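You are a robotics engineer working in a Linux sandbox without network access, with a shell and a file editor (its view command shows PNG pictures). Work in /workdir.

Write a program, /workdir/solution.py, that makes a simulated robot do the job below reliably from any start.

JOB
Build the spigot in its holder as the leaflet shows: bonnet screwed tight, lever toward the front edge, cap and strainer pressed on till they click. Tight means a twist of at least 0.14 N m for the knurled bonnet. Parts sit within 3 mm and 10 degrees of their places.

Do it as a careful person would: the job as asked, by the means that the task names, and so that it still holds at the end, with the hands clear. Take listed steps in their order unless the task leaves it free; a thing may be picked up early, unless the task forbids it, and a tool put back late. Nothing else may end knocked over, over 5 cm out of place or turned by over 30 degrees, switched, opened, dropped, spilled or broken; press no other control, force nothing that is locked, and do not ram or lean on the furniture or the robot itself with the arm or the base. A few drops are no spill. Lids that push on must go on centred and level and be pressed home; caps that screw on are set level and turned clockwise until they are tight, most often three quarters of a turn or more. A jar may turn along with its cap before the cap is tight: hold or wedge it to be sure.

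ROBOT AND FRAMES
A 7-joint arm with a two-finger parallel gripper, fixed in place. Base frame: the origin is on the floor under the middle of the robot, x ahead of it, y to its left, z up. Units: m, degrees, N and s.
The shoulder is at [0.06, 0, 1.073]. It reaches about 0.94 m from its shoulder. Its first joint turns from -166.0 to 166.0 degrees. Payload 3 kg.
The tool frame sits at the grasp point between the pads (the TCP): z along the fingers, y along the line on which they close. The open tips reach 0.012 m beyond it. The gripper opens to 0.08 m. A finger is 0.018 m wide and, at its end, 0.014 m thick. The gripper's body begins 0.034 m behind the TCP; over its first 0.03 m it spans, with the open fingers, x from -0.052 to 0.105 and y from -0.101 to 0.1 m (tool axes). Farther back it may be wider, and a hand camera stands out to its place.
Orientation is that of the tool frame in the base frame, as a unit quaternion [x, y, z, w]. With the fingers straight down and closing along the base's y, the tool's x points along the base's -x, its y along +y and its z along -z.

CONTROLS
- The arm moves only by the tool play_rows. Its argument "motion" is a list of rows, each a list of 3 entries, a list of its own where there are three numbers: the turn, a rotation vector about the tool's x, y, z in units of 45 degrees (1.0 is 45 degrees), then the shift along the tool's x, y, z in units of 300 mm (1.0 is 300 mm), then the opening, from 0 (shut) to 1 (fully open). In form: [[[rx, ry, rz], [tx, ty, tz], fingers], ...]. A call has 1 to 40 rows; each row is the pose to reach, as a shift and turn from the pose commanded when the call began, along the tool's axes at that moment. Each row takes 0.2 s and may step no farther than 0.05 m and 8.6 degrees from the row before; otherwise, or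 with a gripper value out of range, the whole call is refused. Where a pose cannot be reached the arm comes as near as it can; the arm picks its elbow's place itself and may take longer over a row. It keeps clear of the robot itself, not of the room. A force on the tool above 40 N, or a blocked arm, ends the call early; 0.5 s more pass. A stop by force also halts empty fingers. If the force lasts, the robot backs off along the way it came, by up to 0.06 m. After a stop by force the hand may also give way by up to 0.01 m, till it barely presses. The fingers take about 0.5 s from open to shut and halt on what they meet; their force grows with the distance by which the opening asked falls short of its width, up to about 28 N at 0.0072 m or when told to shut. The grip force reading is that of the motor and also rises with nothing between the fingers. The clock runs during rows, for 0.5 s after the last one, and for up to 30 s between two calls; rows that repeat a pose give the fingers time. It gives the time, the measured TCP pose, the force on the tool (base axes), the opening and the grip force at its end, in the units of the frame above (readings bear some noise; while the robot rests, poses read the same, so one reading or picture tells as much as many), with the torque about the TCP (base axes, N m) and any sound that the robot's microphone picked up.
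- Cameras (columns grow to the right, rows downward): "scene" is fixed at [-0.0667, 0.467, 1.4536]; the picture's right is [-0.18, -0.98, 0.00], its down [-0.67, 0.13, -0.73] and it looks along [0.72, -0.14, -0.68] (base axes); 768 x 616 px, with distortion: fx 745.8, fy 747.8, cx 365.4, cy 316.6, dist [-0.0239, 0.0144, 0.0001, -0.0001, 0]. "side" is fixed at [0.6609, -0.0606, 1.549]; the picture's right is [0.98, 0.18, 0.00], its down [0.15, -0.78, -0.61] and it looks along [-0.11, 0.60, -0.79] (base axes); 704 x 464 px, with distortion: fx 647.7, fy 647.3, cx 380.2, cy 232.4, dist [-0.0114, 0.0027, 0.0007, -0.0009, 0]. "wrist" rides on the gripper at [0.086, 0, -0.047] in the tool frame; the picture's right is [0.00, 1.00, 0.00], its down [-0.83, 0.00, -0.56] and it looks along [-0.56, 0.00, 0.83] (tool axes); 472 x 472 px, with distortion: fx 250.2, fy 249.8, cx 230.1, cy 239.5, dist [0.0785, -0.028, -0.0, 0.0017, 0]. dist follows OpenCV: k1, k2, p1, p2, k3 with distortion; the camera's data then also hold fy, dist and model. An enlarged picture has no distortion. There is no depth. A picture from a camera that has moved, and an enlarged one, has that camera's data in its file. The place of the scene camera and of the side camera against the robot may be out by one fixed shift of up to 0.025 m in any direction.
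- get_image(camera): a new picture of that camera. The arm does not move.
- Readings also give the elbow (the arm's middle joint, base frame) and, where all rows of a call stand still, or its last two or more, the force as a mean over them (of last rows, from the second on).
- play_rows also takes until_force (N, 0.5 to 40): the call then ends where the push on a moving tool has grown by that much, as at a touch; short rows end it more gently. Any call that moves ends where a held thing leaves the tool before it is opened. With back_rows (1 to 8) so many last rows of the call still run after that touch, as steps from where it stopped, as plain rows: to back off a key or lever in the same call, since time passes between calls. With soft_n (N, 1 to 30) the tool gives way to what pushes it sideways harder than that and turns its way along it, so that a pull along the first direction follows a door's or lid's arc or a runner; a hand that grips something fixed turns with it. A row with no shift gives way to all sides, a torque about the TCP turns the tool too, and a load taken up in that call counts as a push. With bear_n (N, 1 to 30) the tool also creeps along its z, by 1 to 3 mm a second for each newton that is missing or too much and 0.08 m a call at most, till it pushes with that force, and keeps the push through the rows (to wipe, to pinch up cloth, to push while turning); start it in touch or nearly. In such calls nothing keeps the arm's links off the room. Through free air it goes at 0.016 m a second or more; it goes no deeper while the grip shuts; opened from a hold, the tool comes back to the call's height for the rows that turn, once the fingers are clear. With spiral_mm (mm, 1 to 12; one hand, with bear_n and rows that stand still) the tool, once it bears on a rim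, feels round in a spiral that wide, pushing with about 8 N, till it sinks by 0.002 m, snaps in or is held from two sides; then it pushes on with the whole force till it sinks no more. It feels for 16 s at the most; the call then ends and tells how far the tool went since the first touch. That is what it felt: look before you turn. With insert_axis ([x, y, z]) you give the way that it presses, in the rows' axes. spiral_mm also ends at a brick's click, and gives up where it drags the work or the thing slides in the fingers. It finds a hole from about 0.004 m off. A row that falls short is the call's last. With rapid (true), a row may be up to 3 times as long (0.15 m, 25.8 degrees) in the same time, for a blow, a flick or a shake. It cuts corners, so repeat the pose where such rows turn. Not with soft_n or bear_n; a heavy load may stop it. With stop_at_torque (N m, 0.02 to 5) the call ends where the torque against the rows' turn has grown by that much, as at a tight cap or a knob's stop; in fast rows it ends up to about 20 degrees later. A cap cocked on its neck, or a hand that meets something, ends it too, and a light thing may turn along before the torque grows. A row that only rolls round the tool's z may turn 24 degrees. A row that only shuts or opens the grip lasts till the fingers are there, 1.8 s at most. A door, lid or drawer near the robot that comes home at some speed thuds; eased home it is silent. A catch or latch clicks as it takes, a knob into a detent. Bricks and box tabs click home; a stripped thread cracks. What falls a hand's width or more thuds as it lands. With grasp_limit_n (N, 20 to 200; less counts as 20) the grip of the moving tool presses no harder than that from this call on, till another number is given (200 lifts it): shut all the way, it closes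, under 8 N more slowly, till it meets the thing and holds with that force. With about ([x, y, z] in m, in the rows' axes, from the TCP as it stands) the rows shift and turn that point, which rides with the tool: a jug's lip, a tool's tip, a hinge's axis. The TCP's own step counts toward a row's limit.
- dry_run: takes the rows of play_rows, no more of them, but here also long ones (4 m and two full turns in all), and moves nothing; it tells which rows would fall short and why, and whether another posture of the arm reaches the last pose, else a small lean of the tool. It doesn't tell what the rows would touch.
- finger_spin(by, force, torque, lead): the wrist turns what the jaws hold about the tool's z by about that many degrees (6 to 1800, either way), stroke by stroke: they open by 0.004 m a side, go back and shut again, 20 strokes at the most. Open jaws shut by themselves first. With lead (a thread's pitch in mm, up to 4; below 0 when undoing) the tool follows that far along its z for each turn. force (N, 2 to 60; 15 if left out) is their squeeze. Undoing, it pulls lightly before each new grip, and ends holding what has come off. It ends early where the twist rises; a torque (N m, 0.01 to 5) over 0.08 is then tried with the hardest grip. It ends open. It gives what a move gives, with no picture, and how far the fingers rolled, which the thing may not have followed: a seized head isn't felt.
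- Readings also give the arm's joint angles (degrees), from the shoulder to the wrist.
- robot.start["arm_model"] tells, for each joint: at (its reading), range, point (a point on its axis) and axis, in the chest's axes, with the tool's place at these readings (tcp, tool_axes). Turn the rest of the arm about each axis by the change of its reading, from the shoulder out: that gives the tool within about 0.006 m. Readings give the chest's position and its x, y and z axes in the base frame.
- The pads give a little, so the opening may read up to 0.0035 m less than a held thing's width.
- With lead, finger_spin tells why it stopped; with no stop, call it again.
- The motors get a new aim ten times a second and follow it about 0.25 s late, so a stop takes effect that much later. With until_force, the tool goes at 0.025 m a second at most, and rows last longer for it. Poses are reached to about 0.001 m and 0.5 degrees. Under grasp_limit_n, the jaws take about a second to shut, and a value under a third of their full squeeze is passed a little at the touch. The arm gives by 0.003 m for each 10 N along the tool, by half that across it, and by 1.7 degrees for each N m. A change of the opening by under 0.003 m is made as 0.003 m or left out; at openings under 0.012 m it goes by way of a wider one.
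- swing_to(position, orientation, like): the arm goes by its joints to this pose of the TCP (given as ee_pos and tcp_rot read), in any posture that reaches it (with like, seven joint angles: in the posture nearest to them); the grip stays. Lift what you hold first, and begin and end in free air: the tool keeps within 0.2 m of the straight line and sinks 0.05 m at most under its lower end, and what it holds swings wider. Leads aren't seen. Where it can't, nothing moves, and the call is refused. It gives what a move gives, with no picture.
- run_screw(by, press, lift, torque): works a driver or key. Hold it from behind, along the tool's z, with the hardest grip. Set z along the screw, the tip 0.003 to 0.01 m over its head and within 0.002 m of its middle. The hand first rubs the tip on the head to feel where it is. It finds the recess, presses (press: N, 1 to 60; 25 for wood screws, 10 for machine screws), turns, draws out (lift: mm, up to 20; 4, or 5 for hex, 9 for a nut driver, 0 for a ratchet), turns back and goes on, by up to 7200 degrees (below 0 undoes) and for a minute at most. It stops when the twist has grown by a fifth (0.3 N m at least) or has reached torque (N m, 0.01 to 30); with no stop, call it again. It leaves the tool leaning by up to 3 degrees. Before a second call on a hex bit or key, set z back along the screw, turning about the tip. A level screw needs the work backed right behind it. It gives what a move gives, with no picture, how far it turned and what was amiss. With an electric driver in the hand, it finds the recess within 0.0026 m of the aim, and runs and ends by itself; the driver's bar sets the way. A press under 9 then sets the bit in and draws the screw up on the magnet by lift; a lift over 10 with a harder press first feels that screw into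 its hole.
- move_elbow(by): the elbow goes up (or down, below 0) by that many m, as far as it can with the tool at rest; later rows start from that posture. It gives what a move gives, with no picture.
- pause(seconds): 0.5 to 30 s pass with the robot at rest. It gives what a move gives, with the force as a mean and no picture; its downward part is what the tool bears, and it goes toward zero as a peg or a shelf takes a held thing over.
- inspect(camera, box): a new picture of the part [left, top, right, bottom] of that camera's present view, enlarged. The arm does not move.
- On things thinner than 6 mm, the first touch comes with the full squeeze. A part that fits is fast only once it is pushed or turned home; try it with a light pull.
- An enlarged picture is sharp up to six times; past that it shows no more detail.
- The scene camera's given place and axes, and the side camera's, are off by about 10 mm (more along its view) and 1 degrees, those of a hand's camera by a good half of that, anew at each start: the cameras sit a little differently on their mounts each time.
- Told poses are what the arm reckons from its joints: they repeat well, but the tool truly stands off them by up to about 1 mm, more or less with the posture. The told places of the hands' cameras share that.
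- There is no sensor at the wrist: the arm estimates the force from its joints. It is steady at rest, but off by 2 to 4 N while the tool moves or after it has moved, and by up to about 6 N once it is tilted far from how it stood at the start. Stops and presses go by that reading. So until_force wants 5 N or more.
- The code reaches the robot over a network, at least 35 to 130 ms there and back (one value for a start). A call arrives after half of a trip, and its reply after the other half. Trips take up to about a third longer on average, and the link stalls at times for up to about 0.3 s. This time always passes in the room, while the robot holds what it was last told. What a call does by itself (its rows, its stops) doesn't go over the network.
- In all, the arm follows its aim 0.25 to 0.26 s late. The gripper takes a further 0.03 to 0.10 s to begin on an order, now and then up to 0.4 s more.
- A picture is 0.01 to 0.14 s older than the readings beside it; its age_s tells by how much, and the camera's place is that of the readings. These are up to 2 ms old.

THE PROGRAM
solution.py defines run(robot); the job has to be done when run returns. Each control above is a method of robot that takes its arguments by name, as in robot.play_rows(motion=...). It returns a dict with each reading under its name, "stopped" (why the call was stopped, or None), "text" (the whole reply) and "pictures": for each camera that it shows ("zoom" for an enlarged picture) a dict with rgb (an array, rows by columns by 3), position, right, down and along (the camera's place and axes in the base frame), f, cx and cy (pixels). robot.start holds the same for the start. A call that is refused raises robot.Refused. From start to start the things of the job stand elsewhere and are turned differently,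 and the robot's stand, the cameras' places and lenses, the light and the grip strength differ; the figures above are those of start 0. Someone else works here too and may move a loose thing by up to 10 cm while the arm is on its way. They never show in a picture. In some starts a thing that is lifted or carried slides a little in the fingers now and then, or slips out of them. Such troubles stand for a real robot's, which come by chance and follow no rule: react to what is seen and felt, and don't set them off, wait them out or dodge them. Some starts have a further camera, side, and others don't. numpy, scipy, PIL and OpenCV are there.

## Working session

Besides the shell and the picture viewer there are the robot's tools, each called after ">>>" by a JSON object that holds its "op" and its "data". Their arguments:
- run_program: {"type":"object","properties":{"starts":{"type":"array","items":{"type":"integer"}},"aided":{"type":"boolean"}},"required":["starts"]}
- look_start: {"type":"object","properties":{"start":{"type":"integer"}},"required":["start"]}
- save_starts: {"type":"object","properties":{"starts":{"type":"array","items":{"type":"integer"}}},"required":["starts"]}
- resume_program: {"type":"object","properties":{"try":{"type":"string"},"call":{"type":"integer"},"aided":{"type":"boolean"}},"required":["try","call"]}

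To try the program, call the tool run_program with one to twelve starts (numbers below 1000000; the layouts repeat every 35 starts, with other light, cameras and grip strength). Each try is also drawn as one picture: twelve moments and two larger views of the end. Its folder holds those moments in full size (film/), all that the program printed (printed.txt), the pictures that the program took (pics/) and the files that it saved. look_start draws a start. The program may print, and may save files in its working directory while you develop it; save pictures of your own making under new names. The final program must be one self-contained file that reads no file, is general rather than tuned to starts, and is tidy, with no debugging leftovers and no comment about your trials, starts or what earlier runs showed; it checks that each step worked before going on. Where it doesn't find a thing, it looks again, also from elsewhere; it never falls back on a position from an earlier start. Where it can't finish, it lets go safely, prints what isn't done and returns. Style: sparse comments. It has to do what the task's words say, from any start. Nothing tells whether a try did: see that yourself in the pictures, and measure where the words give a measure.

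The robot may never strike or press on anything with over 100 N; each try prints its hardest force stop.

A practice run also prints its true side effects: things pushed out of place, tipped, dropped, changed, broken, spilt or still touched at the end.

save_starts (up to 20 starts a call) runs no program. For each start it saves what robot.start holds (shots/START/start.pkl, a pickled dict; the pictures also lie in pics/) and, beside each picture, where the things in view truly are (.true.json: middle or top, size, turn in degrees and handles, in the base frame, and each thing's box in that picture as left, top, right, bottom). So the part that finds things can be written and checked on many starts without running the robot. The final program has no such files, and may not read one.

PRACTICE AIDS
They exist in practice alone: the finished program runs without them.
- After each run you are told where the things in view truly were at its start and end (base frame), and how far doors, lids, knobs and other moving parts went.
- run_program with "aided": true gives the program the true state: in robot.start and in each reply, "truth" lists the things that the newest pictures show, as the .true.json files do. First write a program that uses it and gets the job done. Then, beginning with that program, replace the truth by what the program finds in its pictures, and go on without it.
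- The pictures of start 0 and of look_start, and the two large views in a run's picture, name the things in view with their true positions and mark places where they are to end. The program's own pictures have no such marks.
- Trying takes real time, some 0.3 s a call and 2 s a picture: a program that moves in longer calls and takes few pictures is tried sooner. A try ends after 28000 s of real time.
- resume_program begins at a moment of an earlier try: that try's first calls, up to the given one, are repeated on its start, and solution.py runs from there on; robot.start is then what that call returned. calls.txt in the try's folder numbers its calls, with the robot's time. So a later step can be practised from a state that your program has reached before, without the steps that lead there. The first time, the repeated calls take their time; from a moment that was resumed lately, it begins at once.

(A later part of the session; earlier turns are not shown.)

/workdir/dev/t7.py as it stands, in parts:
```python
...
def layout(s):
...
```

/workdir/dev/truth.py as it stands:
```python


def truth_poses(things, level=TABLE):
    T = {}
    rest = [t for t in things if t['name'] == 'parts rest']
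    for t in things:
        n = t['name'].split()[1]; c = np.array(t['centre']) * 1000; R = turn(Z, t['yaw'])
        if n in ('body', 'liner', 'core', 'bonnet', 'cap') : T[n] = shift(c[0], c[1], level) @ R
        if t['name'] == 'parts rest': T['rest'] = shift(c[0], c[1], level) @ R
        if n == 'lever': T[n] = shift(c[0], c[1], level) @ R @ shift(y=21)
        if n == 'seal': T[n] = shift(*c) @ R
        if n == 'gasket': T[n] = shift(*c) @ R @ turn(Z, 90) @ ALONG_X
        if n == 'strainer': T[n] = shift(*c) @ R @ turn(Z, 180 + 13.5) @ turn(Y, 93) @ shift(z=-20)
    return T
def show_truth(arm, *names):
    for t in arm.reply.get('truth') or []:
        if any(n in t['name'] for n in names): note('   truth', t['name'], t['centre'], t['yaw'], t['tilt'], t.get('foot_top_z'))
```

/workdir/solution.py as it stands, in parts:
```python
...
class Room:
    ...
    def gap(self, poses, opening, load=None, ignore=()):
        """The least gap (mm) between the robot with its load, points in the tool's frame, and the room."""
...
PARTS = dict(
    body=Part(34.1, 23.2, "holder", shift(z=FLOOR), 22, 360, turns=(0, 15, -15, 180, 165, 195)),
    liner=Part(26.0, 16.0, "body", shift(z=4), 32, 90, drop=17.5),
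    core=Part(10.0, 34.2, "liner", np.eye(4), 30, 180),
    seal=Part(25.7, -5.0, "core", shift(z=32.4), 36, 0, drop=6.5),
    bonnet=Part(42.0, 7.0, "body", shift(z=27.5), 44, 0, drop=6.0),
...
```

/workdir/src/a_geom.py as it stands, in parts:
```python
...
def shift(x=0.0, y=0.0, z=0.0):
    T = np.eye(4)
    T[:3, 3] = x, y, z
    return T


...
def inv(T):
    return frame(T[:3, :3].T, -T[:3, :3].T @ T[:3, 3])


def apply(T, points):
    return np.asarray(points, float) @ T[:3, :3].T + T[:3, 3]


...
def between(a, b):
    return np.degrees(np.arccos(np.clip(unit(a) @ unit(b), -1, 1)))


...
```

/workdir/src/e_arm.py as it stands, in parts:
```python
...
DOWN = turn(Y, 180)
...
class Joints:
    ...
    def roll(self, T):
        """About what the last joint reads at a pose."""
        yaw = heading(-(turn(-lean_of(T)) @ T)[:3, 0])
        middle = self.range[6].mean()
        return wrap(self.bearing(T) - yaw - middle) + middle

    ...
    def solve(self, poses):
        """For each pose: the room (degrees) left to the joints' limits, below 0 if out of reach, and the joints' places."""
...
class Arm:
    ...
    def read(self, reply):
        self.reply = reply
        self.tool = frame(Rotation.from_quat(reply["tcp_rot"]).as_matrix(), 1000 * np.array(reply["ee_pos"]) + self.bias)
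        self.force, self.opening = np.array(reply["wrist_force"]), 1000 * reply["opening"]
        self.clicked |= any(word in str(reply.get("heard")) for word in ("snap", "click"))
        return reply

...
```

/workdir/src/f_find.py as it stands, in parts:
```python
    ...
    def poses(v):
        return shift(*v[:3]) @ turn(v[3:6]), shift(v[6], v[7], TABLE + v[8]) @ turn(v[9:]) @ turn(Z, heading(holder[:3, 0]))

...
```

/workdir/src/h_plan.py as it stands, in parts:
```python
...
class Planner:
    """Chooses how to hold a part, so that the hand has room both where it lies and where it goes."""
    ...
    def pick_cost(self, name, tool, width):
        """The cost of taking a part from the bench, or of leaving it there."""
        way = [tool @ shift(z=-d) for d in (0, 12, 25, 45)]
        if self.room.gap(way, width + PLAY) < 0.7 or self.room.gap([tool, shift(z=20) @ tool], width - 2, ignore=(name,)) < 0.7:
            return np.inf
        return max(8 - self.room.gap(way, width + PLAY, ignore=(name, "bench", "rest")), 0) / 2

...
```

```bash
cd /workdir && cat > dev/t17.py <<'E'
__name__='x'; exec(open('dev/t7.py').read())
for arg in sys.argv[1:]:
    s,name=arg.split(':'); room=layout(int(s)); pl=Planner(room); H=room.poses['holder']
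    for n,p in PARTS.items():
        if n==name: break
        room.poses[n]=room.poses[p.base]@p.seat
    part=PARTS[name]; seat=room.poses[part.base]@part.seat; T=room.poses[name]
    holds=sorted(pl.holds(name,T,DOWN),key=lambda h:h[1])
    print(arg,'holder',H[:2,3].round(),'part at',apply(inv(H),T[:3,3]).round(),'radial %.0f'%np.hypot(*(T[:2,3]-(60,0))),'holds',len(holds))
    for h,c in holds[:16:2 if name=='seal' else 1]:
        tool=h.lying@h.grasp; way=[tool @ shift(z=-d) for d in (0, 12, 25, 45)]; names=list(room.poses)+['bench']
        g={o:round(room.gap(way,h.width+8,ignore=[x for x in names if x!=o],enough=-50),1) for o in names}
        print('   cost %.1f lean %.0f roll %.0f'%(c,between(-Z,tool[:3,2]),room.joints.roll(tool)),'slack',room.joints.solve([tool,shift(z=20)@tool])[0].round(),'pick',pl.pick_cost(name,tool,h.width),{k:float(v) for k,v in g.items() if v<2})
E
python3 dev/t17.py 4:seal 22:seal 25:seal 31:bonnet | cut -c1-200
```

```text
4:seal holder [772.  85.] part at [147.  91.  15.] radial 881 holds 33
   cost 5.1 lean 40 roll -4 slack [14. 19.] pick inf {'body': -10.0, 'liner': -8.0, 'core': -16.6, 'holder': -0.8, 'bench': -17.6}
   cost 5.5 lean 34 roll -3 slack [ 7. 13.] pick inf {'body': -8.5, 'core': -16.2, 'bench': -5.3}
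   cost 5.7 lean 40 roll -21 slack [10. 15.] pick inf {'core': -18.9, 'strainer': -4.5, 'bench': -17.6}
   cost 5.9 lean 45 roll -21 slack [11. 16.] pick inf {'body': -1.6, 'liner': 0.4, 'core': -23.4, 'strainer': -4.2, 'bench': -27.6}
   cost 6.4 lean 52 roll -4 slack [14. 19.] pick inf {'body': -19.6, 'liner': -17.3, 'core': -19.4, 'holder': -36.8, 'bench': -41.3}
   cost 6.6 lean 40 roll -166 slack [12. 17.] pick inf {'body': -2.1, 'liner': -0.0, 'core': -12.6}
   cost 6.7 lean 40 roll -184 slack [14. 19.] pick inf {'body': -10.0, 'liner': -8.0, 'core': -16.6}
   cost 6.9 lean 45 roll 32 slack [ 7. 13.] pick inf {'body': -4.5, 'liner': -1.1, 'core': -21.7, 'gasket': -0.1, 'holder': -15.6, 'bench': -27.6}
22:seal holder [770. -57.] part at [115. 115.  15.] radial 875 holds 49
   cost 4.4 lean 40 roll 4 slack [19. 23.] pick inf {'body': -9.8, 'liner': -7.8, 'core': -35.2, 'holder': -15.0, 'bench': -17.6}
   cost 4.6 lean 40 roll -14 slack [17. 21.] pick inf {'body': -9.3, 'liner': -3.8, 'core': -30.7, 'holder': -13.1, 'bench': -17.6}
   cost 5.0 lean 45 roll 4 slack [19. 23.] pick inf {'body': -26.8, 'liner': -24.7, 'core': -35.8, 'holder': -15.6, 'bench': -27.6}
   cost 5.2 lean 40 roll 21 slack [15. 19.] pick inf {'core': -27.0, 'gasket': 0.7, 'holder': -6.4, 'bench': -17.6}
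   cost 5.4 lean 45 roll 4 slack [16. 20.] pick inf {'body': -37.5, 'liner': -33.5, 'core': -46.2, 'gasket': -2.8, 'holder': -28.0, 'bench': -42.7}
   cost 5.6 lean 45 roll -14 slack [14. 19.] pick inf {'body': -25.8, 'liner': -23.7, 'core': -38.1, 'gasket': -0.5, 'holder': -15.6, 'bench': -42.7}
   cost 5.7 lean 45 roll -32 slack [13. 17.] pick inf {'body': -6.8, 'core': -21.3, 'strainer': -4.5, 'bench': -27.6}
   cost 5.9 lean 34 roll -176 slack [14. 18.] pick inf {'core': -24.5}
25:seal holder [435. 605.] part at [111. 120.  15.] radial 873 holds 58
   cost 4.2 lean 40 roll -8 slack [20. 24.] pick inf {'body': -8.7, 'liner': -4.7, 'core': -29.1, 'holder': -8.7, 'bench': -17.6}
   cost 4.4 lean 40 roll 10 slack [20. 23.] pick inf {'body': -6.8, 'liner': -3.8, 'core': -20.0, 'gasket': 1.1, 'holder': -15.0, 'bench': -17.6}
   cost 4.8 lean 45 roll -8 slack [20. 24.] pick inf {'body': -20.3, 'liner': -18.3, 'core': -30.2, 'gasket': 1.9, 'holder': -6.5, 'bench': -27.6}
   cost 4.9 lean 45 roll 10 slack [20. 24.] pick inf {'body': -17.3, 'liner': -15.3, 'core': -26.4, 'gasket': -0.4, 'strainer': 1.3, 'holder': -15.1, 'bench': -27.6}
   cost 5.2 lean 28 roll -8 slack [ 5. 11.] pick inf {'body': -10.0, 'core': -5.0}
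   cost 5.2 lean 45 roll -26 slack [16. 20.] pick inf {'body': -0.2, 'core': -25.8, 'bench': -27.6}
   cost 5.3 lean 45 roll 10 slack [17. 21.] pick inf {'body': -21.5, 'liner': -17.4, 'core': -40.8, 'gasket': -3.9, 'strainer': -6.5, 'holder': -18.9, 'bench': -42.7}
   cost 5.6 lean 40 roll -170 slack [20. 23.] pick inf {'body': -5.3, 'liner': -3.3, 'core': -19.9, 'gasket': 1.1}
31:bonnet holder [424. 638.] part at [ 1. 72.  0.] radial 798 holds 147
   cost 1.0 lean 10 roll -33 slack [27. 29.] pick inf {'body': -4.4, 'liner': -2.5, 'core': -3.5, 'seal': -4.5, 'holder': -10.4}
   cost 1.0 lean 10 roll -17 slack [29. 31.] pick inf {'body': -4.4, 'liner': -2.3, 'core': -4.2, 'seal': -4.5, 'holder': -10.4}
   cost 1.1 lean 10 roll -1 slack [30. 31.] pick inf {'body': -6.1, 'holder': -4.1}
   cost 1.1 lean 10 roll -48 slack [24. 26.] pick inf {'body': -10.2, 'liner': 0.1, 'seal': -1.0, 'holder': -10.4}
   cost 1.2 lean 10 roll 14 slack [29. 31.] pick inf {'body': -5.7, 'holder': -0.9}
   cost 1.4 lean 10 roll 30 slack [28. 29.] pick inf {'body': -6.7, 'core': -1.6, 'holder': -7.2}
   cost 1.6 lean 20 roll -34 slack [35. 38.] pick inf {'body': -2.6, 'liner': -4.0, 'core': -3.4, 'seal': -3.7, 'holder': -10.6}
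   cost 1.6 lean 20 roll -50 slack [33. 35.] pick inf {'body': -2.9, 'liner': 1.6, 'core': 1.1, 'seal': -0.9, 'holder': -10.4}
   cost 1.6 lean 10 roll 46 slack [25. 26.] pick inf {'body': -5.6, 'liner': -2.0, 'core': -5.7, 'seal': -4.3, 'holder': -7.8}
   cost 1.6 lean 20 roll -18 slack [36. 39.] pick inf {'body': -3.0, 'liner': -4.0, 'core': -4.0, 'seal': -3.5, 'holder': -10.9}
   cost 1.7 lean 20 roll -66 slack [26. 28.] pick inf {'body': -6.6, 'core': -4.6, 'strainer': -3.9, 'holder': -2.8}
   cost 1.7 lean 20 roll -1 slack [37. 39.] pick inf {'body': -3.5, 'core': 0.8, 'holder': -4.1}
   cost 1.8 lean 10 roll -134 slack [24. 26.] pick inf {'body': -4.6, 'liner': -1.1, 'core': -5.6, 'seal': -4.6, 'holder': -7.8}
   cost 1.8 lean 10 roll -63 slack [19. 21.] pick inf {'body': -9.5, 'holder': -0.5}
   cost 1.9 lean 20 roll 15 slack [36. 39.] pick inf {'body': -3.3, 'core': -2.2, 'holder': -4.7}
   cost 1.9 lean 10 roll 61 slack [20. 22.] pick inf {'body': -2.1, 'liner': -4.3, 'core': -11.3, 'seal': -3.2, 'holder': -8.0}
```

```bash
cd /workdir; ls; wc -l src/*.py dev/*.py; cat src/a_geom.py src/b_shape.py src/c_parts.py
```

```text
dev
pics
runs
shots
solution.py
src
start0
v
    70 src/a_geom.py
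   114 src/b_shape.py
   196 src/c_parts.py
   186 src/d_vision.py
   175 src/e_arm.py
   125 src/f_find.py
    56 src/g_room.py
   194 src/h_plan.py
   199 src/i_bench.py
   269 src/j_job.py
    30 dev/ba0.py
    38 dev/devlib.py
    69 dev/dims.py
    13 dev/fit0.py
    18 dev/fit1.py
    46 dev/fitdims.py
    61 dev/hook.py
    22 dev/lib.py
    17 dev/mont.py
    23 dev/r1.py
    58 dev/run_collect.py
    10 dev/run_dev.py
   129 dev/run_phys.py
     7 dev/show.py
    16 dev/sv.py
    21 dev/t1.py
    39 dev/t10.py
    39 dev/t11.py
     9 dev/t12.py
    17 dev/t13.py
    19 dev/t14.py
    23 dev/t15.py
    14 dev/t16.py
    13 dev/t17.py
    47 dev/t2.py
    18 dev/t3.py
    24 dev/t4.py
    13 dev/t5.py
    11 dev/t6.py
    41 dev/t7.py
    12 dev/t8.py
    10 dev/t9.py
     8 dev/tab.py
    10 dev/tags.py
    17 dev/truth.py
  2546 total
"""Builds the crock spigot in its holder. Lengths are in mm and angles in degrees; poses are 4x4 matrices."""
from functools import cache
from typing import NamedTuple

import cv2
import numpy as np
from scipy.optimize import least_squares
from scipy.spatial import cKDTree
from scipy.spatial.transform import Rotation

TABLE = 740.0
X, Y, Z = np.eye(3)


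# ---------------------------------------------------------------- poses

def shift(x=0.0, y=0.0, z=0.0):
    T = np.eye(4)
    T[:3, 3] = x, y, z
    return T


def turn(axis, angle=1.0):
    T = np.eye(4)
    T[:3, :3] = cv2.Rodrigues(np.radians(np.asarray(axis, float) * angle))[0]
    return T


def frame(axes, origin):
    T = shift(*origin)
    T[:3, :3] = axes
    return T


def inv(T):
    return frame(T[:3, :3].T, -T[:3, :3].T @ T[:3, 3])


def apply(T, points):
    return np.asarray(points, float) @ T[:3, :3].T + T[:3, 3]


def unit(v):
    return v / np.maximum(np.linalg.norm(v, axis=-1, keepdims=True), 1e-9)


def rotvec(T):
    return Rotation.from_matrix(T[:3, :3]).as_rotvec(degrees=True)


def heading(v):
    return np.degrees(np.arctan2(v[1], v[0]))


def wrap(angle, period=360.0):
    return (angle + period / 2) % period - period / 2


def between(a, b):
    return np.degrees(np.arccos(np.clip(unit(a) @ unit(b), -1, 1)))


def nudge(T, step, about):
    """T shifted by step[:3] and turned by step[3:] about a point, in the outer frame."""
    return shift(*(about + step[:3])) @ turn(step[3:]) @ shift(*-about) @ T


def grid(extent, step):
    axes = [np.arange(-int(e / step), int(e / step) + 1) * step for e in extent]
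    return np.stack(np.meshgrid(*axes), -1).reshape(-1, 3).astype(float)

# ---------------------------------------------------------------- shapes

class Shape:
    """Convex solids, for hiding and clearance, and the edges that show in a picture."""

    def __init__(self, spacing=1.5):
        self.spacing = spacing
        self.solids, self.hulls, self.barrels = [], [], []
        self.points, self.tangents, self.corners = np.zeros((3, 0, 3))

    def _solid(self, outline, span, T):
        a = np.array(outline, float)
        d = np.roll(a, -1, 0) - a
        n = unit(np.c_[d[:, 1], -d[:, 0]])
        n *= np.sign(np.sum(n * (a - a.mean(0))))
        keep = np.ones(len(a), bool) if span else (a[:, 0] > 0) | (d[:, 0] != 0)
        self.solids.append((inv(T), n[keep], np.sum(n * a, 1)[keep], span))
        if span:
            corners = [(x, y, z) for x, y in a for z in span]
        else:
            corners = [(r * np.cos(k * np.pi / 6), r * np.sin(k * np.pi / 6), z) for r, z in a for k in range(12)]
        self.hulls.append(apply(T, corners))
        self.corners = np.vstack(self.hulls)

    def lathe(self, outline, T=np.eye(4)):
        self._solid(outline, None, T)

    def tube(self, inner, outer, z0, z1, T=np.eye(4), outlined=True):
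        self.lathe([(inner, z0), (outer, z0), (outer, z1), (inner, z1)], T)
        if outlined:
            self.barrels.append((T, outer, z0, z1))

    def prism(self, outline, z0, z1, T=np.eye(4)):
        self._solid(outline, (z0, z1), T)

    def box(self, x, y, z, T=np.eye(4)):
        self.prism([(x[0], y[0]), (x[1], y[0]), (x[1], y[1]), (x[0], y[1])], *sorted(z), T)

    def _edge(self, points, tangents, T):
        self.points = np.vstack([self.points, apply(T, points)])
        self.tangents = np.vstack([self.tangents, unit(tangents) @ T[:3, :3].T])

    def circle(self, r, z, T=np.eye(4), arc=(0, 360)):
        n = max(4, int(np.radians(arc[1] - arc[0]) * max(round(r), 4) / self.spacing))
        a = np.radians(arc[0] + (arc[1] - arc[0]) * (np.arange(n) + 0.5) / n)
        self._edge(np.c_[r * np.cos(a), r * np.sin(a), np.full(n, z)], np.c_[-np.sin(a), np.cos(a), 0 * a], T)

    def line(self, *corners, T=np.eye(4)):
        for a, b in zip(np.array(corners[:-1], float), np.array(corners[1:], float)):
            n = max(3, int(np.linalg.norm(b - a) / self.spacing))
            self._edge(a + np.outer((np.arange(n) + 0.5) / n, b - a), np.tile(b - a, (n, 1)), T)

    def port(self, wall, r, z, angle):
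        """The edge of a cross hole of radius r in a round wall."""
        a = (np.arange(14) + 0.5) * 2 * np.pi / 14
        y, x = r * np.cos(a), np.sqrt(wall ** 2 - (r * np.cos(a)) ** 2)
        self._edge(np.c_[x, y, z + r * np.sin(a)], np.c_[y * np.sin(a) / x, -np.sin(a), np.cos(a)], turn(Z, angle))

    def finished(self, middle=(0, 0, 0)):
        self.middle = np.array(middle, float)
        self.radius = np.linalg.norm(self.corners - self.middle, axis=1).max(initial=0)
        return self

    def distance(self, points):
        """Distance from the solids, negative inside; near corners it is a little short."""
        best = np.full(len(points), np.inf)
        for T, n, c, span in self.solids:
            p = apply(T, points)
            if span:
                d = np.maximum((n @ p[:, :2].T - c[:, None]).max(0), np.maximum(span[0] - p[:, 2], p[:, 2] - span[1]))
            else:
                d = (n @ np.array([np.hypot(p[:, 0], p[:, 1]), p[:, 2]]) - c[:, None]).max(0)
            best = np.minimum(best, d)
        return best

    def skin(self, step):
        """Points on the surface, about step apart."""
        lo, hi = self.corners.min(0), self.corners.max(0)
        points = (lo + hi) / 2 + grid((hi - lo) / 2 + step, step)
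        points = points[abs(self.distance(points)) < 0.55 * step]
        for _ in range(3):
            slope = np.transpose([self.distance(points + e) - self.distance(points - e) for e in 0.01 * np.eye(3)])
            points = points - unit(slope) * self.distance(points)[:, None]
        return np.vstack([points, self.corners])

    def edges(self, eye):
        """Edge points and tangents, with the outlines of round walls as seen from eye."""
        points, tangents = [self.points], [self.tangents]
        for T, r, z0, z1 in self.barrels:
            e = apply(inv(T), eye)
            if np.hypot(e[0], e[1]) > 1.5 * r:
                n = max(3, int((z1 - z0) / self.spacing))
                z = z0 + (z1 - z0) * (np.arange(n) + 0.5) / n
                for side in (-1, 1):
                    a = np.arctan2(e[1], e[0]) + side * np.arccos(r / np.hypot(e[0], e[1]))
                    points.append(apply(T, np.c_[np.full(n, r * np.cos(a)), np.full(n, r * np.sin(a)), z]))
                    tangents.append(np.tile(T[:3, 2], (n, 1)))
        return np.vstack(points), np.vstack(tangents)


RAY = np.r_[0.5, 1, 1.6, np.arange(2.5, 30, 1.5), np.arange(30, 80, 3)]


def hidden(points, eye, things):
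    """Which points lie behind one of things, a list of (shape, pose, margin)."""
    rays = points[:, None] + unit(eye - points)[:, None] * RAY[:, None]
    out = np.zeros(len(points), bool)
    for shape, T, margin in things:
        left = np.flatnonzero(~out)
        d = shape.distance(apply(inv(T), rays[left].reshape(-1, 3))).reshape(len(left), len(RAY))
        out[left] = (d < margin).any(1)
    return out


# ---------------------------------------------------------------- the things of the job
# The holder's x runs from spout to shank and its y away from the front edge. Round parts lie along their z.

ALONG_X = turn(Y, 90)
FLOOR = 34.1
SHANK = shift(z=17.55) @ ALONG_X
ARROW = [(-19.2, -27, 56.3), (-6.05, -32.1, 56.3), (-6.05, -21.9, 56.3)]


def holder_shape():
    s = Shape(3.0)
    w, l, top = 21.8, 33.83, 55.85
    s.box((-32, 32), (-56, 56), (0, 8))
    s.box((-w, w), (-l, l), (8, FLOOR))
    for j in (-1, 1):
        s.prism([(-FLOOR, j * l), (-top, j * l), (-top, j * 19.6), (2 - top, j * 17.6), (-FLOOR, j * 17.6)], -w, w, ALONG_X)
        s.line((-w, j * 19.6, top), (-w, j * l, top), (w, j * l, top), (w, j * 19.6, top), (-w, j * 19.6, top))
        s.line((-17.8, j * 17.6, top - 2), (17.8, j * 17.6, top - 2))
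        s.line((-17.8, j * 17.6, FLOOR), (17.8, j * 17.6, FLOOR))
        s.line((-w, j * l, 8), (w, j * l, 8))
        s.line((j * w, -l, 8), (j * w, l, 8))
        s.line((j * w, -8.75, FLOOR), (j * w, 8.75, FLOOR))
        for i in (-1, 1):
            s.box((i * 17.8, i * w), (j * 8.75, j * 17.6), (FLOOR, top - 0.5))
            s.line((i * w, j * l, 8), (i * w, j * l, top))
            for x in (17.8, w):
                s.line((i * x, j * 8.75, FLOOR), (i * x, j * 8.75, top - 3))
            s.circle(3.16, 8.75, shift(i * 20.05, j * 45.05))
    s.line(*ARROW, ARROW[0])
    return s.finished((0, 0, 36))


def body_shape():
    s = Shape()
    s.tube(13.4, 17.05, 0.7, 35)
    s.tube(0, 16, 0, 2.5, outlined=False)
    s.tube(14.7, 16.7, 30, 35.55, outlined=False)
    s.tube(0, 8, 15, 24, SHANK, outlined=False)
    s.tube(0, 15.8, 24.1, 27.05, SHANK)
    s.tube(0, 8.02, 27.05, 60.6, SHANK)
    s.tube(0, 6.5, 60, 62.1, SHANK, outlined=False)
    s.tube(0, 7.5, -40, -16, SHANK)
    s.tube(0, 7.5, 3, 22, shift(x=-43), outlined=False)
    for r, z in (16.75, 35.55), (14.67, 35.55), (13.4, 34.2), (17.05, 0.7):
        s.circle(r, z)
    for r, x in (15.8, 24.1), (15.8, 27.05), (8.02, 60.65), (6.53, 62.1):
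        s.circle(r, x, SHANK)
    return s.finished((0, 0, 25))


def liner_shape():
    s = Shape()
    s.tube(10.35, 13.02, 0.8, 29.5)
    for r, z in (13.02, 29.9), (11.2, 29.95), (10.35, 29.2), (13.02, 0.8):
        s.circle(r, z)
    for angle in (0, 90, 180, 270):
        s.port(13.02, 3.42, 15, angle)
    return s.finished((0, 0, 18))


def core_shape():
    s = Shape(1.0)
    s.tube(0, 10.02, 1, 29.9)
    s.tube(0, 5, 29.9, 44.35)
    s.box((-3.9, 3.9), (-2.8, 2.8), (44, 56.9))
    s.tube(0, 2.62, 56.9, 65.25)
    s.tube(0, 1.8, 65, 66.05, outlined=False)
    for r, z in (10.02, 1), (9.7, 29.9), (5, 29.9), (5, 44.35), (2.62, 65.25), (1.8, 66.05):
        s.circle(r, z)
    for k in (-1, 1):
        a, b = 3.9 * k, 2.8 * k
        s.line((a, -b, 46), (a, -b, 56.9), (a, b, 56.9))
        s.line((a, b, 46), (a, b, 56.9), (-a, b, 56.9))
        s.port(10.02, 3.9, 14.9, 90 * k)
    return s.finished((0, 0, 35))


def ring_shape(inner, outer, half, lead):
    s = Shape()
    s.lathe([(inner, lead - half), (inner + lead, -half), (outer, -half), (outer, half), (inner + lead, half), (inner, half - lead)])
    s.barrels.append((np.eye(4), outer, -half, half))
    for k in (-1, 1):
        for r, z in (outer, half), (inner + lead, half), (inner, half - lead):
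            s.circle(r, k * z)
    return s.finished((0, 0, 0))


def bonnet_shape():
    s = Shape()
    s.tube(5.53, 20.75, 12, 20.05)
    s.tube(17.5, 21, 0.2, 12)
    for r, z in (20.72, 20.05), (5.53, 20.05), (21, 0.3):
        s.circle(r, z)
    return s.finished((0, 0, 15))


def lever_shape():
    s = Shape()
    s.box((-6, 6), (-51, -4), (0, 12))
    for k in (-1, 1):
        s.box((k * 4.5, k * 9.9), (-5, 5), (0, 12))
        s.prism([(-9.9, k * 3.4), (9.9, k * 3.4), (9.3, k * 6), (5.5, k * 9.8), (-5.5, k * 9.8), (-9.3, k * 6)], 0, 12)
    for z in (0.1, 12):
        for k in (-1, 1):
            s.line((k * 5.98, -48, z), (k * 5.98, -9.93, z), (k * 9.32, -6.6, z))
            s.line((k * 9.94, -4, z), (k * 9.94, 3, z))
            s.line((k * 3.4, -51.7, z), (k * 5.6, -49.6, z))
            s.line((k * 6, 8.9, z), (k * 9, 5.9, z))
        s.line((-2.5, -52.05, z), (2.5, -52.05, z))
        s.line((-3, 9.85, z), (3, 9.85, z))
    s.line((-4.47, -3.38, 12), (4.47, -3.38, 12), (4.47, 3.38, 12), (-4.47, 3.38, 12), (-4.47, -3.38, 12))
    return s.finished((0, -12, 9))


def cap_shape():
    s = Shape(1.0)
    s.tube(0, 8.52, 0.05, 12.4)
    s.lathe([(0, 12.4), (8.5, 12.4), (6, 14.9), (0, 14.9)])
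    for r, z in (8.52, 0.05), (8.52, 12.4), (6, 14.9):
        s.circle(r, z)
    return s.finished((0, 0, 9))


def strainer_shape():
    s = Shape()
    s.tube(8.35, 11.48, 0.05, 16)
    s.tube(0, 10.52, 16, 37)
    s.lathe([(0, 37), (10.5, 37), (7.5, 40), (0, 40)])
    for r, z in (11.45, 0), (9.67, 0), (8.35, 1.3), (11.45, 16), (7.55, 40):
        s.circle(r, z)
    return s.finished((0, 0, 14))


def rest_shape():
    s = Shape(4.0)
    s.box((-24, 24), (-80, 80), (0, 5))
    for z in (0, 5):
        s.line((-24, -80, z), (24, -80, z), (24, 80, z), (-24, 80, z), (-24, -80, z))
    s.tube(0, 8, 5, 12.5, shift(y=56), outlined=False)
    for k in (-1, 1):
        s.box((k * 3.7, k * 7.5), (-13.75, 13.75), (5, 13.5))
        s.box((-3.3, 3.3), (k * 13.5, k * 17), (5, 11.3))
        s.box((-13.5, 13.5), (k * 9.7 - 56, k * 12.8 - 56), (5, 10))
    return s.finished((0, 0, 5))


def bottle_shape():
    s = Shape(3.0)
    s.lathe([(0, 0), (29, 0), (29, 100), (17, 145), (0, 145)])
    s.circle(13.5, 145)
    return s.finished((0, 0, 70))


def leaflet_shape():
    """A wall that leans back from the leaflet's front edge."""
    s = Shape()
    s.prism([(0, -5), (-275, 175), (-275, 220), (0, 220)], -650, 260, ALONG_X)
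    return s.finished((0, 0, 0))


def finger_shape(opening):
    s = Shape()
    for k in (-1, 1):
        y = opening / 2
        s.box((-9, 9), (k * y, k * (y + 14)), (-6, 12))
        s.prism([(6, k * (y + 7)), (6, k * (y + 15)), (40, k * (y + 27)), (40, k * (y + 12))], -10.5, 10.5, ALONG_X)
    return s.finished((0, 0, 0))


def pad_shape():
    """The edges that the wrist camera sees of the open fingers."""
    s = Shape(0.8)
    for k in (-1, 1):
        s.line((7.5, k * 43, 10.68), (7.5, k * 50, 10.68))
        s.line((-9, k * 43.5, -5.5), (-9, k * 48, -5.5))
        s.line((8.73, k * 54.33, -4), (8.72, k * 54.26, 8))
        s.line((9, k * 49.36, -4), (8.72, k * 49.49, 8))
    return s.finished((0, 0, 0))


def hand_shape():
    s = Shape()
    side = [(18, -34), (27, -90), (32, -100), (32, -125)]
    s.prism(side + [(-x, z) for x, z in side[::-1]], -102, 102, turn(X, 90))
    s.box((-53, -20), (-22, 22), (-86, -42))
    s.box((76, 114), (-19, 19), (-83, -44))
    s.prism([(20, -82), (80, -58), (85, -80), (25, -104)], -10, 10, turn(X, 90))
    s.tube(0, 50, -290, -105, outlined=False)
    return s.finished((0, 0, -60))


SHAPES = dict(holder=holder_shape(), rest=rest_shape(), body=body_shape(), liner=liner_shape(), core=core_shape(),
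              seal=ring_shape(5.46, 12.87, 2.35, 1.0), bonnet=bonnet_shape(), lever=lever_shape(), cap=cap_shape(),
              gasket=ring_shape(8.4, 15.88, 3.05, 1.22), strainer=strainer_shape(),
              leaflet=leaflet_shape(), bottle=bottle_shape(), pads=pad_shape())
```

```bash
cd /workdir; cat src/d_vision.py src/e_arm.py
```

```text
# ---------------------------------------------------------------- pictures

def told_pose(picture):
    axes = np.transpose([picture["right"], picture["down"], picture["along"]])
    return frame(Rotation.from_matrix(axes).as_matrix(), 1000 * np.array(picture["position"]))


class View:
    """An undistorted picture with its camera pose and its oriented edge points."""

    def __init__(self, picture, pose):
        self.rgb = np.ascontiguousarray(picture["rgb"])
        self.f, self.centre = picture["f"], np.array([picture["cx"], picture["cy"]])
        self.size = np.array(self.rgb.shape[1::-1])
        self.pose = pose
        self.screens = []
        self.maps = None
        self._find_edges()

    @property
    def eye(self):
        return self.pose[:3, 3]

    def _find_edges(self):
        image = cv2.GaussianBlur(np.sqrt(self.rgb.astype(np.float32) + 12), (0, 0), 1.1)
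        gx, gy = (cv2.Scharr(image, -1, a, 1 - a) / 32 for a in (1, 0))
        xx, yy, xy = (gx * gx).sum(2), (gy * gy).sum(2), (gx * gy).sum(2)
        strength = np.sqrt((xx + yy + np.hypot(xx - yy, 2 * xy)) / 2)
        v, u = np.nonzero(strength[3:-3, 3:-3] > max(0.11, 2.8 * np.median(strength)))
        u, v = u + 3, v + 3
        angle = np.arctan2(2 * xy[v, u], xx[v, u] - yy[v, u]) / 2
        at, normal = np.c_[u, v].astype(float), np.c_[np.cos(angle), np.sin(angle)]
        mid = strength[v, u]
        lo, hi, far_lo, far_hi = (sample(strength, at + k * normal) for k in (-1, 1, -3, 3))
        peak = (mid > lo) & (mid >= hi) & (np.minimum(far_lo, far_hi) < 0.6 * mid)
        offset = (lo - hi)[peak] / (2 * (lo + hi - 2 * mid)[peak])
        self.edge_normal = normal[peak]
        self.edge_at = at[peak] + offset[:, None] * self.edge_normal
        self.edge_strength = mid[peak]
        self.tree = cKDTree(self.edge_at)

    def project(self, points):
        p = (points - self.eye) @ self.pose[:3, :3]
        return self.centre + self.f * p[..., :2] / np.maximum(p[..., 2:], 1)

    def normals(self, points, tangents):
        """Picture places of edge points, and the edges' normals there."""
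        at = self.project(points)
        d = unit(self.project(points + 0.1 * tangents) - at)
        return at, np.stack([d[..., 1], -d[..., 0]], -1)

    def inside(self, at, border=4):
        return ((at > border) & (at < self.size - 1 - border)).all(-1)

    def scale(self, point):
        """Pixels to a millimetre at a point."""
        return self.f / max((point - self.eye) @ self.pose[:3, 2], 1)

    def on_level(self, at, z):
        ray = np.concatenate([(at - self.centre) / self.f, np.ones(at.shape[:-1] + (1,))], -1) @ self.pose[:3, :3].T
        return self.eye + ray * (z - self.eye[2]) / np.minimum(ray[..., 2:], -1e-3)

    def edge_distance(self, at, normal):
        """Pixels to the nearest edge of like direction, to the nearest pixel."""
        if self.maps is None:
            angle = np.degrees(np.arctan2(self.edge_normal[:, 1], self.edge_normal[:, 0]))
            u, v = np.rint(self.edge_at).astype(int).T
            self.maps = np.zeros((12, *self.rgb.shape[:2]), np.float32)
            for k in range(12):
                mask, like = np.ones(self.rgb.shape[:2], np.uint8), abs(wrap(angle - 15 * k, 180)) < 16
                mask[v[like], u[like]] = 0
                self.maps[k] = cv2.distanceTransform(mask, cv2.DIST_L2, 3)
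        k = np.rint(np.degrees(np.arctan2(normal[..., 1], normal[..., 0])) / 15).astype(int) % 12
        p = np.clip(np.rint(at).astype(int), 0, self.size - 1)
        return self.maps[k, p[..., 1], p[..., 0]]

    def nearest(self, at, normal, reach):
        """For each model point the signed pixel gap to the nearest like edge, nan where there is none."""
        gap = np.full(len(at), np.nan)
        if len(self.edge_at) and len(at):
            d, i = self.tree.query(at, k=int(np.clip(5 * reach, 8, 40)), distance_upper_bound=reach + 0.7)
            i = np.minimum(i, len(self.edge_at) - 1)
            n = self.edge_normal[i]
            like = np.einsum("ijk,ik->ij", n, normal)
            d = np.where(abs(like) > 0.94, d, np.inf)
            best, rows = d.argmin(1), np.arange(len(at))
            found = np.isfinite(d[rows, best])
            across = np.sum((self.edge_at[i[rows, best]] - at) * n[rows, best], 1)
            gap[found] = across[found] / like[rows, best][found]
        return gap


def sample(image, at):
    u, v = np.clip(at, 0, np.array(image.shape[1::-1]) - 1.001).T
    i, j = v.astype(int), u.astype(int)
    a, b = v - i, u - j
    return (image[i, j] * (1 - b) + image[i, j + 1] * b) * (1 - a) + (image[i + 1, j] * (1 - b) + image[i + 1, j + 1] * b) * a


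def visible(shape, T, view):
    """The edge points and tangents of a shape, in its own frame, that a view would show."""
    points, tangents = shape.edges(apply(inv(T), view.eye))
    placed = apply(T, points)
    keep = view.inside(view.project(placed))
    keep &= abs(np.sum(unit(placed - view.eye) * (tangents @ T[:3, :3].T), 1)) < 0.97
    keep[keep] = ~hidden(placed[keep], view.eye, [(shape, T, -0.08)] + view.screens)
    return points[keep], tangents[keep]


def gaps(view, T, points, tangents, reach):
    at, normal = view.normals(apply(T, points), tangents @ T[:3, :3].T)
    return normal, view.nearest(at, normal, reach)


def pull(view, T, points, tangents, about, reach):
    """The normal equations by which a view's edges shift a pose and turn it about a point."""
    pixels = max(reach * view.scale(about), 1.2)
    normal, gap = gaps(view, T, points, tangents, pixels)
    ok = np.isfinite(gap)
    placed, n = apply(T, points[ok]), normal[ok]
    p = (placed - view.eye) @ view.pose[:3, :3]
    g = np.c_[n, -np.sum(n * p[:, :2], 1) / p[:, 2]] * (view.f / p[:, 2:]) @ view.pose[:3, :3].T
    J = np.c_[g, np.radians(np.cross(placed - about, g))]
    w = 0.5 / (1 + (2.5 * gap[ok] / pixels) ** 2) ** 2 / max(1, pixels / 2) ** 2
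    return (J.T * w) @ J, (J.T * w) @ gap[ok]


def refine(shape, T, views, slack, reaches=(1.5, 0.8, 0.4, 0.25), prior=None, axes=np.eye(3)):
    """Fits a pose to the edges. slack: how far it may be from prior along axes (mm) and about them (degrees).

    Returns the pose and the share of its edges that the views show."""
    prior = T if prior is None else prior
    free = np.kron(np.eye(2), axes) * np.array(slack, float)
    scaled = np.linalg.pinv(free)
    for reach in reaches:
        seen = [(view, *visible(shape, T, view)) for view in views]
        for _ in range(3):
            about = apply(T, shape.middle)
            A, b = np.eye(6), -scaled @ np.r_[about - apply(prior, shape.middle), rotvec(T @ inv(prior))]
            for view, points, tangents in seen:
                stiffness, force = pull(view, T, points, tangents, about, reach)
                A, b = A + free.T @ stiffness @ free, b + free.T @ force
            T = nudge(T, free @ np.linalg.solve(A, b), about)
    return T, support(shape, T, views, seen)


def support(shape, T, views, seen=None):
    hits, count = 0.0, 8
    for view, points, tangents in seen or [(view, *visible(shape, T, view)) for view in views]:
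        pixels = max(0.2 * view.scale(apply(T, shape.middle)), 1.2)
        gap = gaps(view, T, points, tangents, pixels)[1]
        hits += np.nansum(np.clip(1.3 - abs(gap) / pixels, 0, 1))
        count += len(points)
    return hits / count


def sweep(shape, T, views, offsets, blur):
    """Coarse scores of the pose T shifted by each of offsets; blur is the gap (mm) that still counts."""
    score, count = np.zeros(len(offsets)), np.full(len(offsets), 6.0)
    for view in views:
        points, tangents = visible(shape, T, view)
        stride = max(1, len(points) // 90)
        placed = apply(T, points[::stride])
        normal = view.normals(placed, tangents[::stride] @ T[:3, :3].T)[1]
        at = view.project(placed + offsets[:, None])
        inside = view.inside(at)
        pixels = max(blur * view.scale(apply(T, shape.middle)), 1.5)
        score += (np.clip(1 - view.edge_distance(at, normal) / pixels, 0, 1) * inside).sum(1)
        count += len(placed)
    return score / count


def search(shape, guesses, views, extent, step, slack, keep=4):
    """The best fit within extent (mm along x, y, z) of any of the guesses: (pose, support)."""
    offsets, found = grid(extent, step), []
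    for T in guesses:
        score = sweep(shape, T, views, offsets, 1.3 * step)
        for _ in range(2):
            k = score.argmax()
            found.append((score[k], shift(*offsets[k]) @ T))
            score[np.linalg.norm(offsets - offsets[k], axis=1) < 1.8 * step] = -1
    found.sort(key=lambda item: -item[0])
    reaches = [r for r in (3.2, 1.6, 0.8) if r < 1.7 * step] + [0.4, 0.25]
    return max((refine(shape, T, views, slack, reaches) for _, T in found[:keep]), key=lambda fit: fit[1])



# ---------------------------------------------------------------- the arm

DOWN = turn(Y, 180)
MOUNT = frame(np.transpose([Y, (-0.8267, 0, -0.5627), (-0.5627, 0, 0.8267)]), (85.7, 0, -46.6))


def lean_of(T):
    """The turn about a level axis that takes a tool from upright to T."""
    return unit(np.cross(-Z, T[:3, 2])) * between(-Z, T[:3, 2])


class Joints:
    """The arm's geometry: which posture reaches a pose, and where its links are then."""

    def __init__(self, start):
        model = start["arm_model"]
        chest = frame(np.transpose(start["chest axes"]), 1000 * np.array(start["chest position"]))
        self.zero, self.range = np.array(model["at"]), np.array(model["range"])
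        self.points = apply(chest, 1000 * np.array(model["point"]))
        self.axes = unit(np.array(model["axis"]) @ chest[:3, :3].T)
        self.tool = chest @ frame(np.transpose(model["tool_axes"]), 1000 * np.array(model["tcp"]))
        self.shoulder = self.points[0]

    def bearing(self, T):
        return heading(T[:3, 3] - 200 * T[:3, 2] - self.shoulder)

    def roll(self, T):
        """About what the last joint reads at a pose."""
        yaw = heading(-(turn(-lean_of(T)) @ T)[:3, 0])
        middle = self.range[6].mean()
        return wrap(self.bearing(T) - yaw - middle) + middle

    def forward(self, angles):
        R, t = np.tile(np.eye(3), (len(angles), 1, 1)), np.zeros((len(angles), 3))
        points, axes = [], []
        for k in range(7):
            points.append(R @ self.points[k] + t)
            axes.append(R @ self.axes[k])
            step = Rotation.from_rotvec(axes[k] * (angles[:, [k]] - self.zero[k]), degrees=True).as_matrix()
            R, t = step @ R, np.einsum("nij,nj->ni", step, t - points[k]) + points[k]
        return R @ self.tool[:3, :3], R @ self.tool[:3, 3] + t, np.stack(points, 1), np.stack(axes, 1)

    def solve(self, poses):
        """For each pose: the room (degrees) left to the joints' limits, below 0 if out of reach, and the joints' places."""
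        poses = np.array(poses)
        angles = np.array([(self.bearing(T), 45, 0, 85, 0, 55, self.roll(T)) for T in poses])
        limits = self.range.copy()
        limits[3, 0] = 32  # the elbow is straight here
        mobility = np.array([1, 1, 0.15, 1, 0.6, 1, 1])
        for k in range(24):
            R, p, points, axes = self.forward(angles)
            twist = Rotation.from_matrix(poses[:, :3, :3] @ R.transpose(0, 2, 1)).as_rotvec()
            error = np.c_[(poses[:, :3, 3] - p) / 300, twist]
            J = np.concatenate([np.cross(axes, p[:, None] - points) / 300, axes], 2) * mobility[:, None]
            damped = J.transpose(0, 2, 1) @ J + (0.02 if k < 6 else 0.001) * np.eye(6)
            step = np.degrees(J @ np.linalg.solve(damped, error[..., None]))[..., 0] * mobility
            step /= np.maximum(1, abs(step).max(1, keepdims=True) / 20)
            angles = np.clip(angles + step, *limits.T)
        room = np.minimum(angles - limits[:, 0], limits[:, 1] - angles).min(1)
        return np.where(abs(error).max(1) < 0.002, room, -1), points

    def path(self, A, B, step=20.0):
        """Poses from A to B: straight, and rolling the way that the last joint can go."""
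        yaw = wrap(self.bearing(B) - self.bearing(A)) - self.roll(B) + self.roll(A)
        first, last = lean_of(A), lean_of(B)
        way = B[:3, 3] - A[:3, 3]
        n = int(max(np.linalg.norm(way) / step, (abs(yaw) + np.linalg.norm(last - first)) / 8)) + 1
        upright = turn(-first) @ A
        return [frame((turn(first + k * (last - first)) @ turn(Z, k * yaw) @ upright)[:3, :3], A[:3, 3] + k * way)
                for k in np.arange(1, n + 1) / n]


class Arm:
    """Moves the tool and takes pictures. Poses are in the frame that the wrist camera's told place gives."""

    def __init__(self, robot):
        self.robot, self.joints = robot, Joints(robot.start)
        self.bias, self.eye_error, self.clicked = np.zeros(3), np.eye(4), False
        self.read(robot.start)
        self.aim, self.asked = self.tool, 80.0

    def read(self, reply):
        self.reply = reply
        self.tool = frame(Rotation.from_quat(reply["tcp_rot"]).as_matrix(), 1000 * np.array(reply["ee_pos"]) + self.bias)
        self.force, self.opening = np.array(reply["wrist_force"]), 1000 * reply["opening"]
        self.clicked |= any(word in str(reply.get("heard")) for word in ("snap", "click"))
        return reply

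    def rows(self, poses):
        steps = [inv(self.aim) @ T for T in poses]
        return [[(rotvec(D) / 45).tolist(), (D[:3, 3] / 300).tolist(), float(self.asked / 80)] for D in steps]

    def play(self, poses, loaded=False, **options):
        """One call. Returns why it stopped, or None. loaded: something may keep the tool from its aim."""
        reply = self.read(self.robot.play_rows(motion=self.rows(poses), **options))
        off = np.r_[poses[-1][:3, 3] - self.tool[:3, 3], rotvec(poses[-1] @ inv(self.tool))]
        slack = np.repeat([40, 10] if loaded else [0.6, 0.3], 3) * (not reply["stopped"])
        self.aim = nudge(self.tool, np.clip(off, -slack, slack), self.tool[:3, 3])
        if reply["stopped"]: note("   stopped:", reply["stopped"], self.force)
        return reply["stopped"]

    def follow(self, poses, **options):
        for k in range(0, len(poses), 20):
            stopped = self.play(poses[k:k + 20] + poses[-1:] * (k + 20 >= len(poses)), **options)
            if stopped:
                return stopped

    def move(self, goal, step=20.0, **options):
        return self.follow(self.joints.path(self.aim, goal, step), **options)

    def settle(self, goal):
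        """Goes to a pose close by as exactly as the arm can."""
        for _ in range(3):
            stopped = self.move(goal, 8)
            if stopped or abs(self.aim - goal)[:3, 3].max() < 0.1 and abs(rotvec(goal @ inv(self.aim))).max() < 0.1:
                return stopped

    def ease(self):
        """Takes back the push that the tool exerts."""
        if np.linalg.norm(self.aim[:3, 3] - self.tool[:3, 3]) > 0.8:
            self.move(self.tool)

    def push(self, end, way, force, until_click=False):
        """Pushes along way in small steps, till the force is reached or the tool has passed the pose end."""
        # The arm yields less along the line from its shoulder, so a straight push is aimed a little aside.
        line = unit(self.tool[:3, 3] - self.joints.shoulder)
        give = way - 0.7 * line * (line @ way)
        aside, idle, lag = give / (give @ way) - way, self.force, 0.0
        for _ in range(40):
            gone = (self.tool - end)[:3, 3] @ way
            if gone > 2.5 or lag > 30 or (idle - self.force) @ way > force or until_click and self.clicked:
                break
            if self.play([shift(*(gone + lag + 2.5) * way + lag * aside) @ end] * 2, loaded=True):
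                break
            lag = (self.aim - self.tool)[:3, 3] @ way
            note("   push %.1f lag %.1f" % (gone, lag), self.force - idle, (self.tool - end)[:3, 3], self.clicked)

    def grip(self, opening):
        self.asked = np.clip(opening, 0, 80)
        self.play([self.aim] * 2)

    def spin(self, angle, torque, pitch):
        """Turns what stands between the fingers. True if the torque was reached."""
        reply = self.read(self.robot.finger_spin(by=angle, force=20, torque=torque, lead=pitch))
        self.aim, self.asked = self.tool, min(self.opening, 80)
        note("   spin", reply["stopped"], reply.get("fingers rolled"), reply.get("strokes"), self.tool, reply["text"][-160:].replace("\n", "; "))
        return "torque" in reply["text"]

    def camera(self, tool):
        return tool @ MOUNT @ self.eye_error

    def picture(self, camera, box):
        picture = self.robot.inspect(camera=camera, box=[int(round(v)) for v in box])["pictures"]["zoom"]
        if camera != "wrist":
            return View(picture, told_pose(picture))
        tool = told_pose(picture) @ inv(MOUNT)
        change = tool[:3, 3] - self.tool[:3, 3]
        self.bias, self.tool, self.aim = self.bias + change, tool, shift(*change) @ self.aim
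        view = View(picture, self.camera(tool))
        view.tool = tool
        return view

    def look(self, point, size, camera="wrist"):
        """An enlarged picture of about size mm round a point."""
        lens = self.robot.start["pictures"][camera]
        p = apply(inv(self.camera(self.tool) if camera == "wrist" else told_pose(lens)), point)
        ray, depth = p[:2] / max(p[2], 1), max(p[2], 1)
        square = min(ray @ ray, 1.5)
        at = (lens["cx"], lens["cy"]) + lens["f"] * ray * (1 + lens["dist"][0] * square + lens["dist"][1] * square ** 2)
        limit = np.array(lens["rgb"].shape[1::-1]) - 1
        half = limit / 2 * np.clip(lens["f"] * size / depth / limit.min(), 0.17, 1)
        at = np.clip(at, half, limit - half)
        return self.picture(camera, np.r_[at - half, at + half])
```

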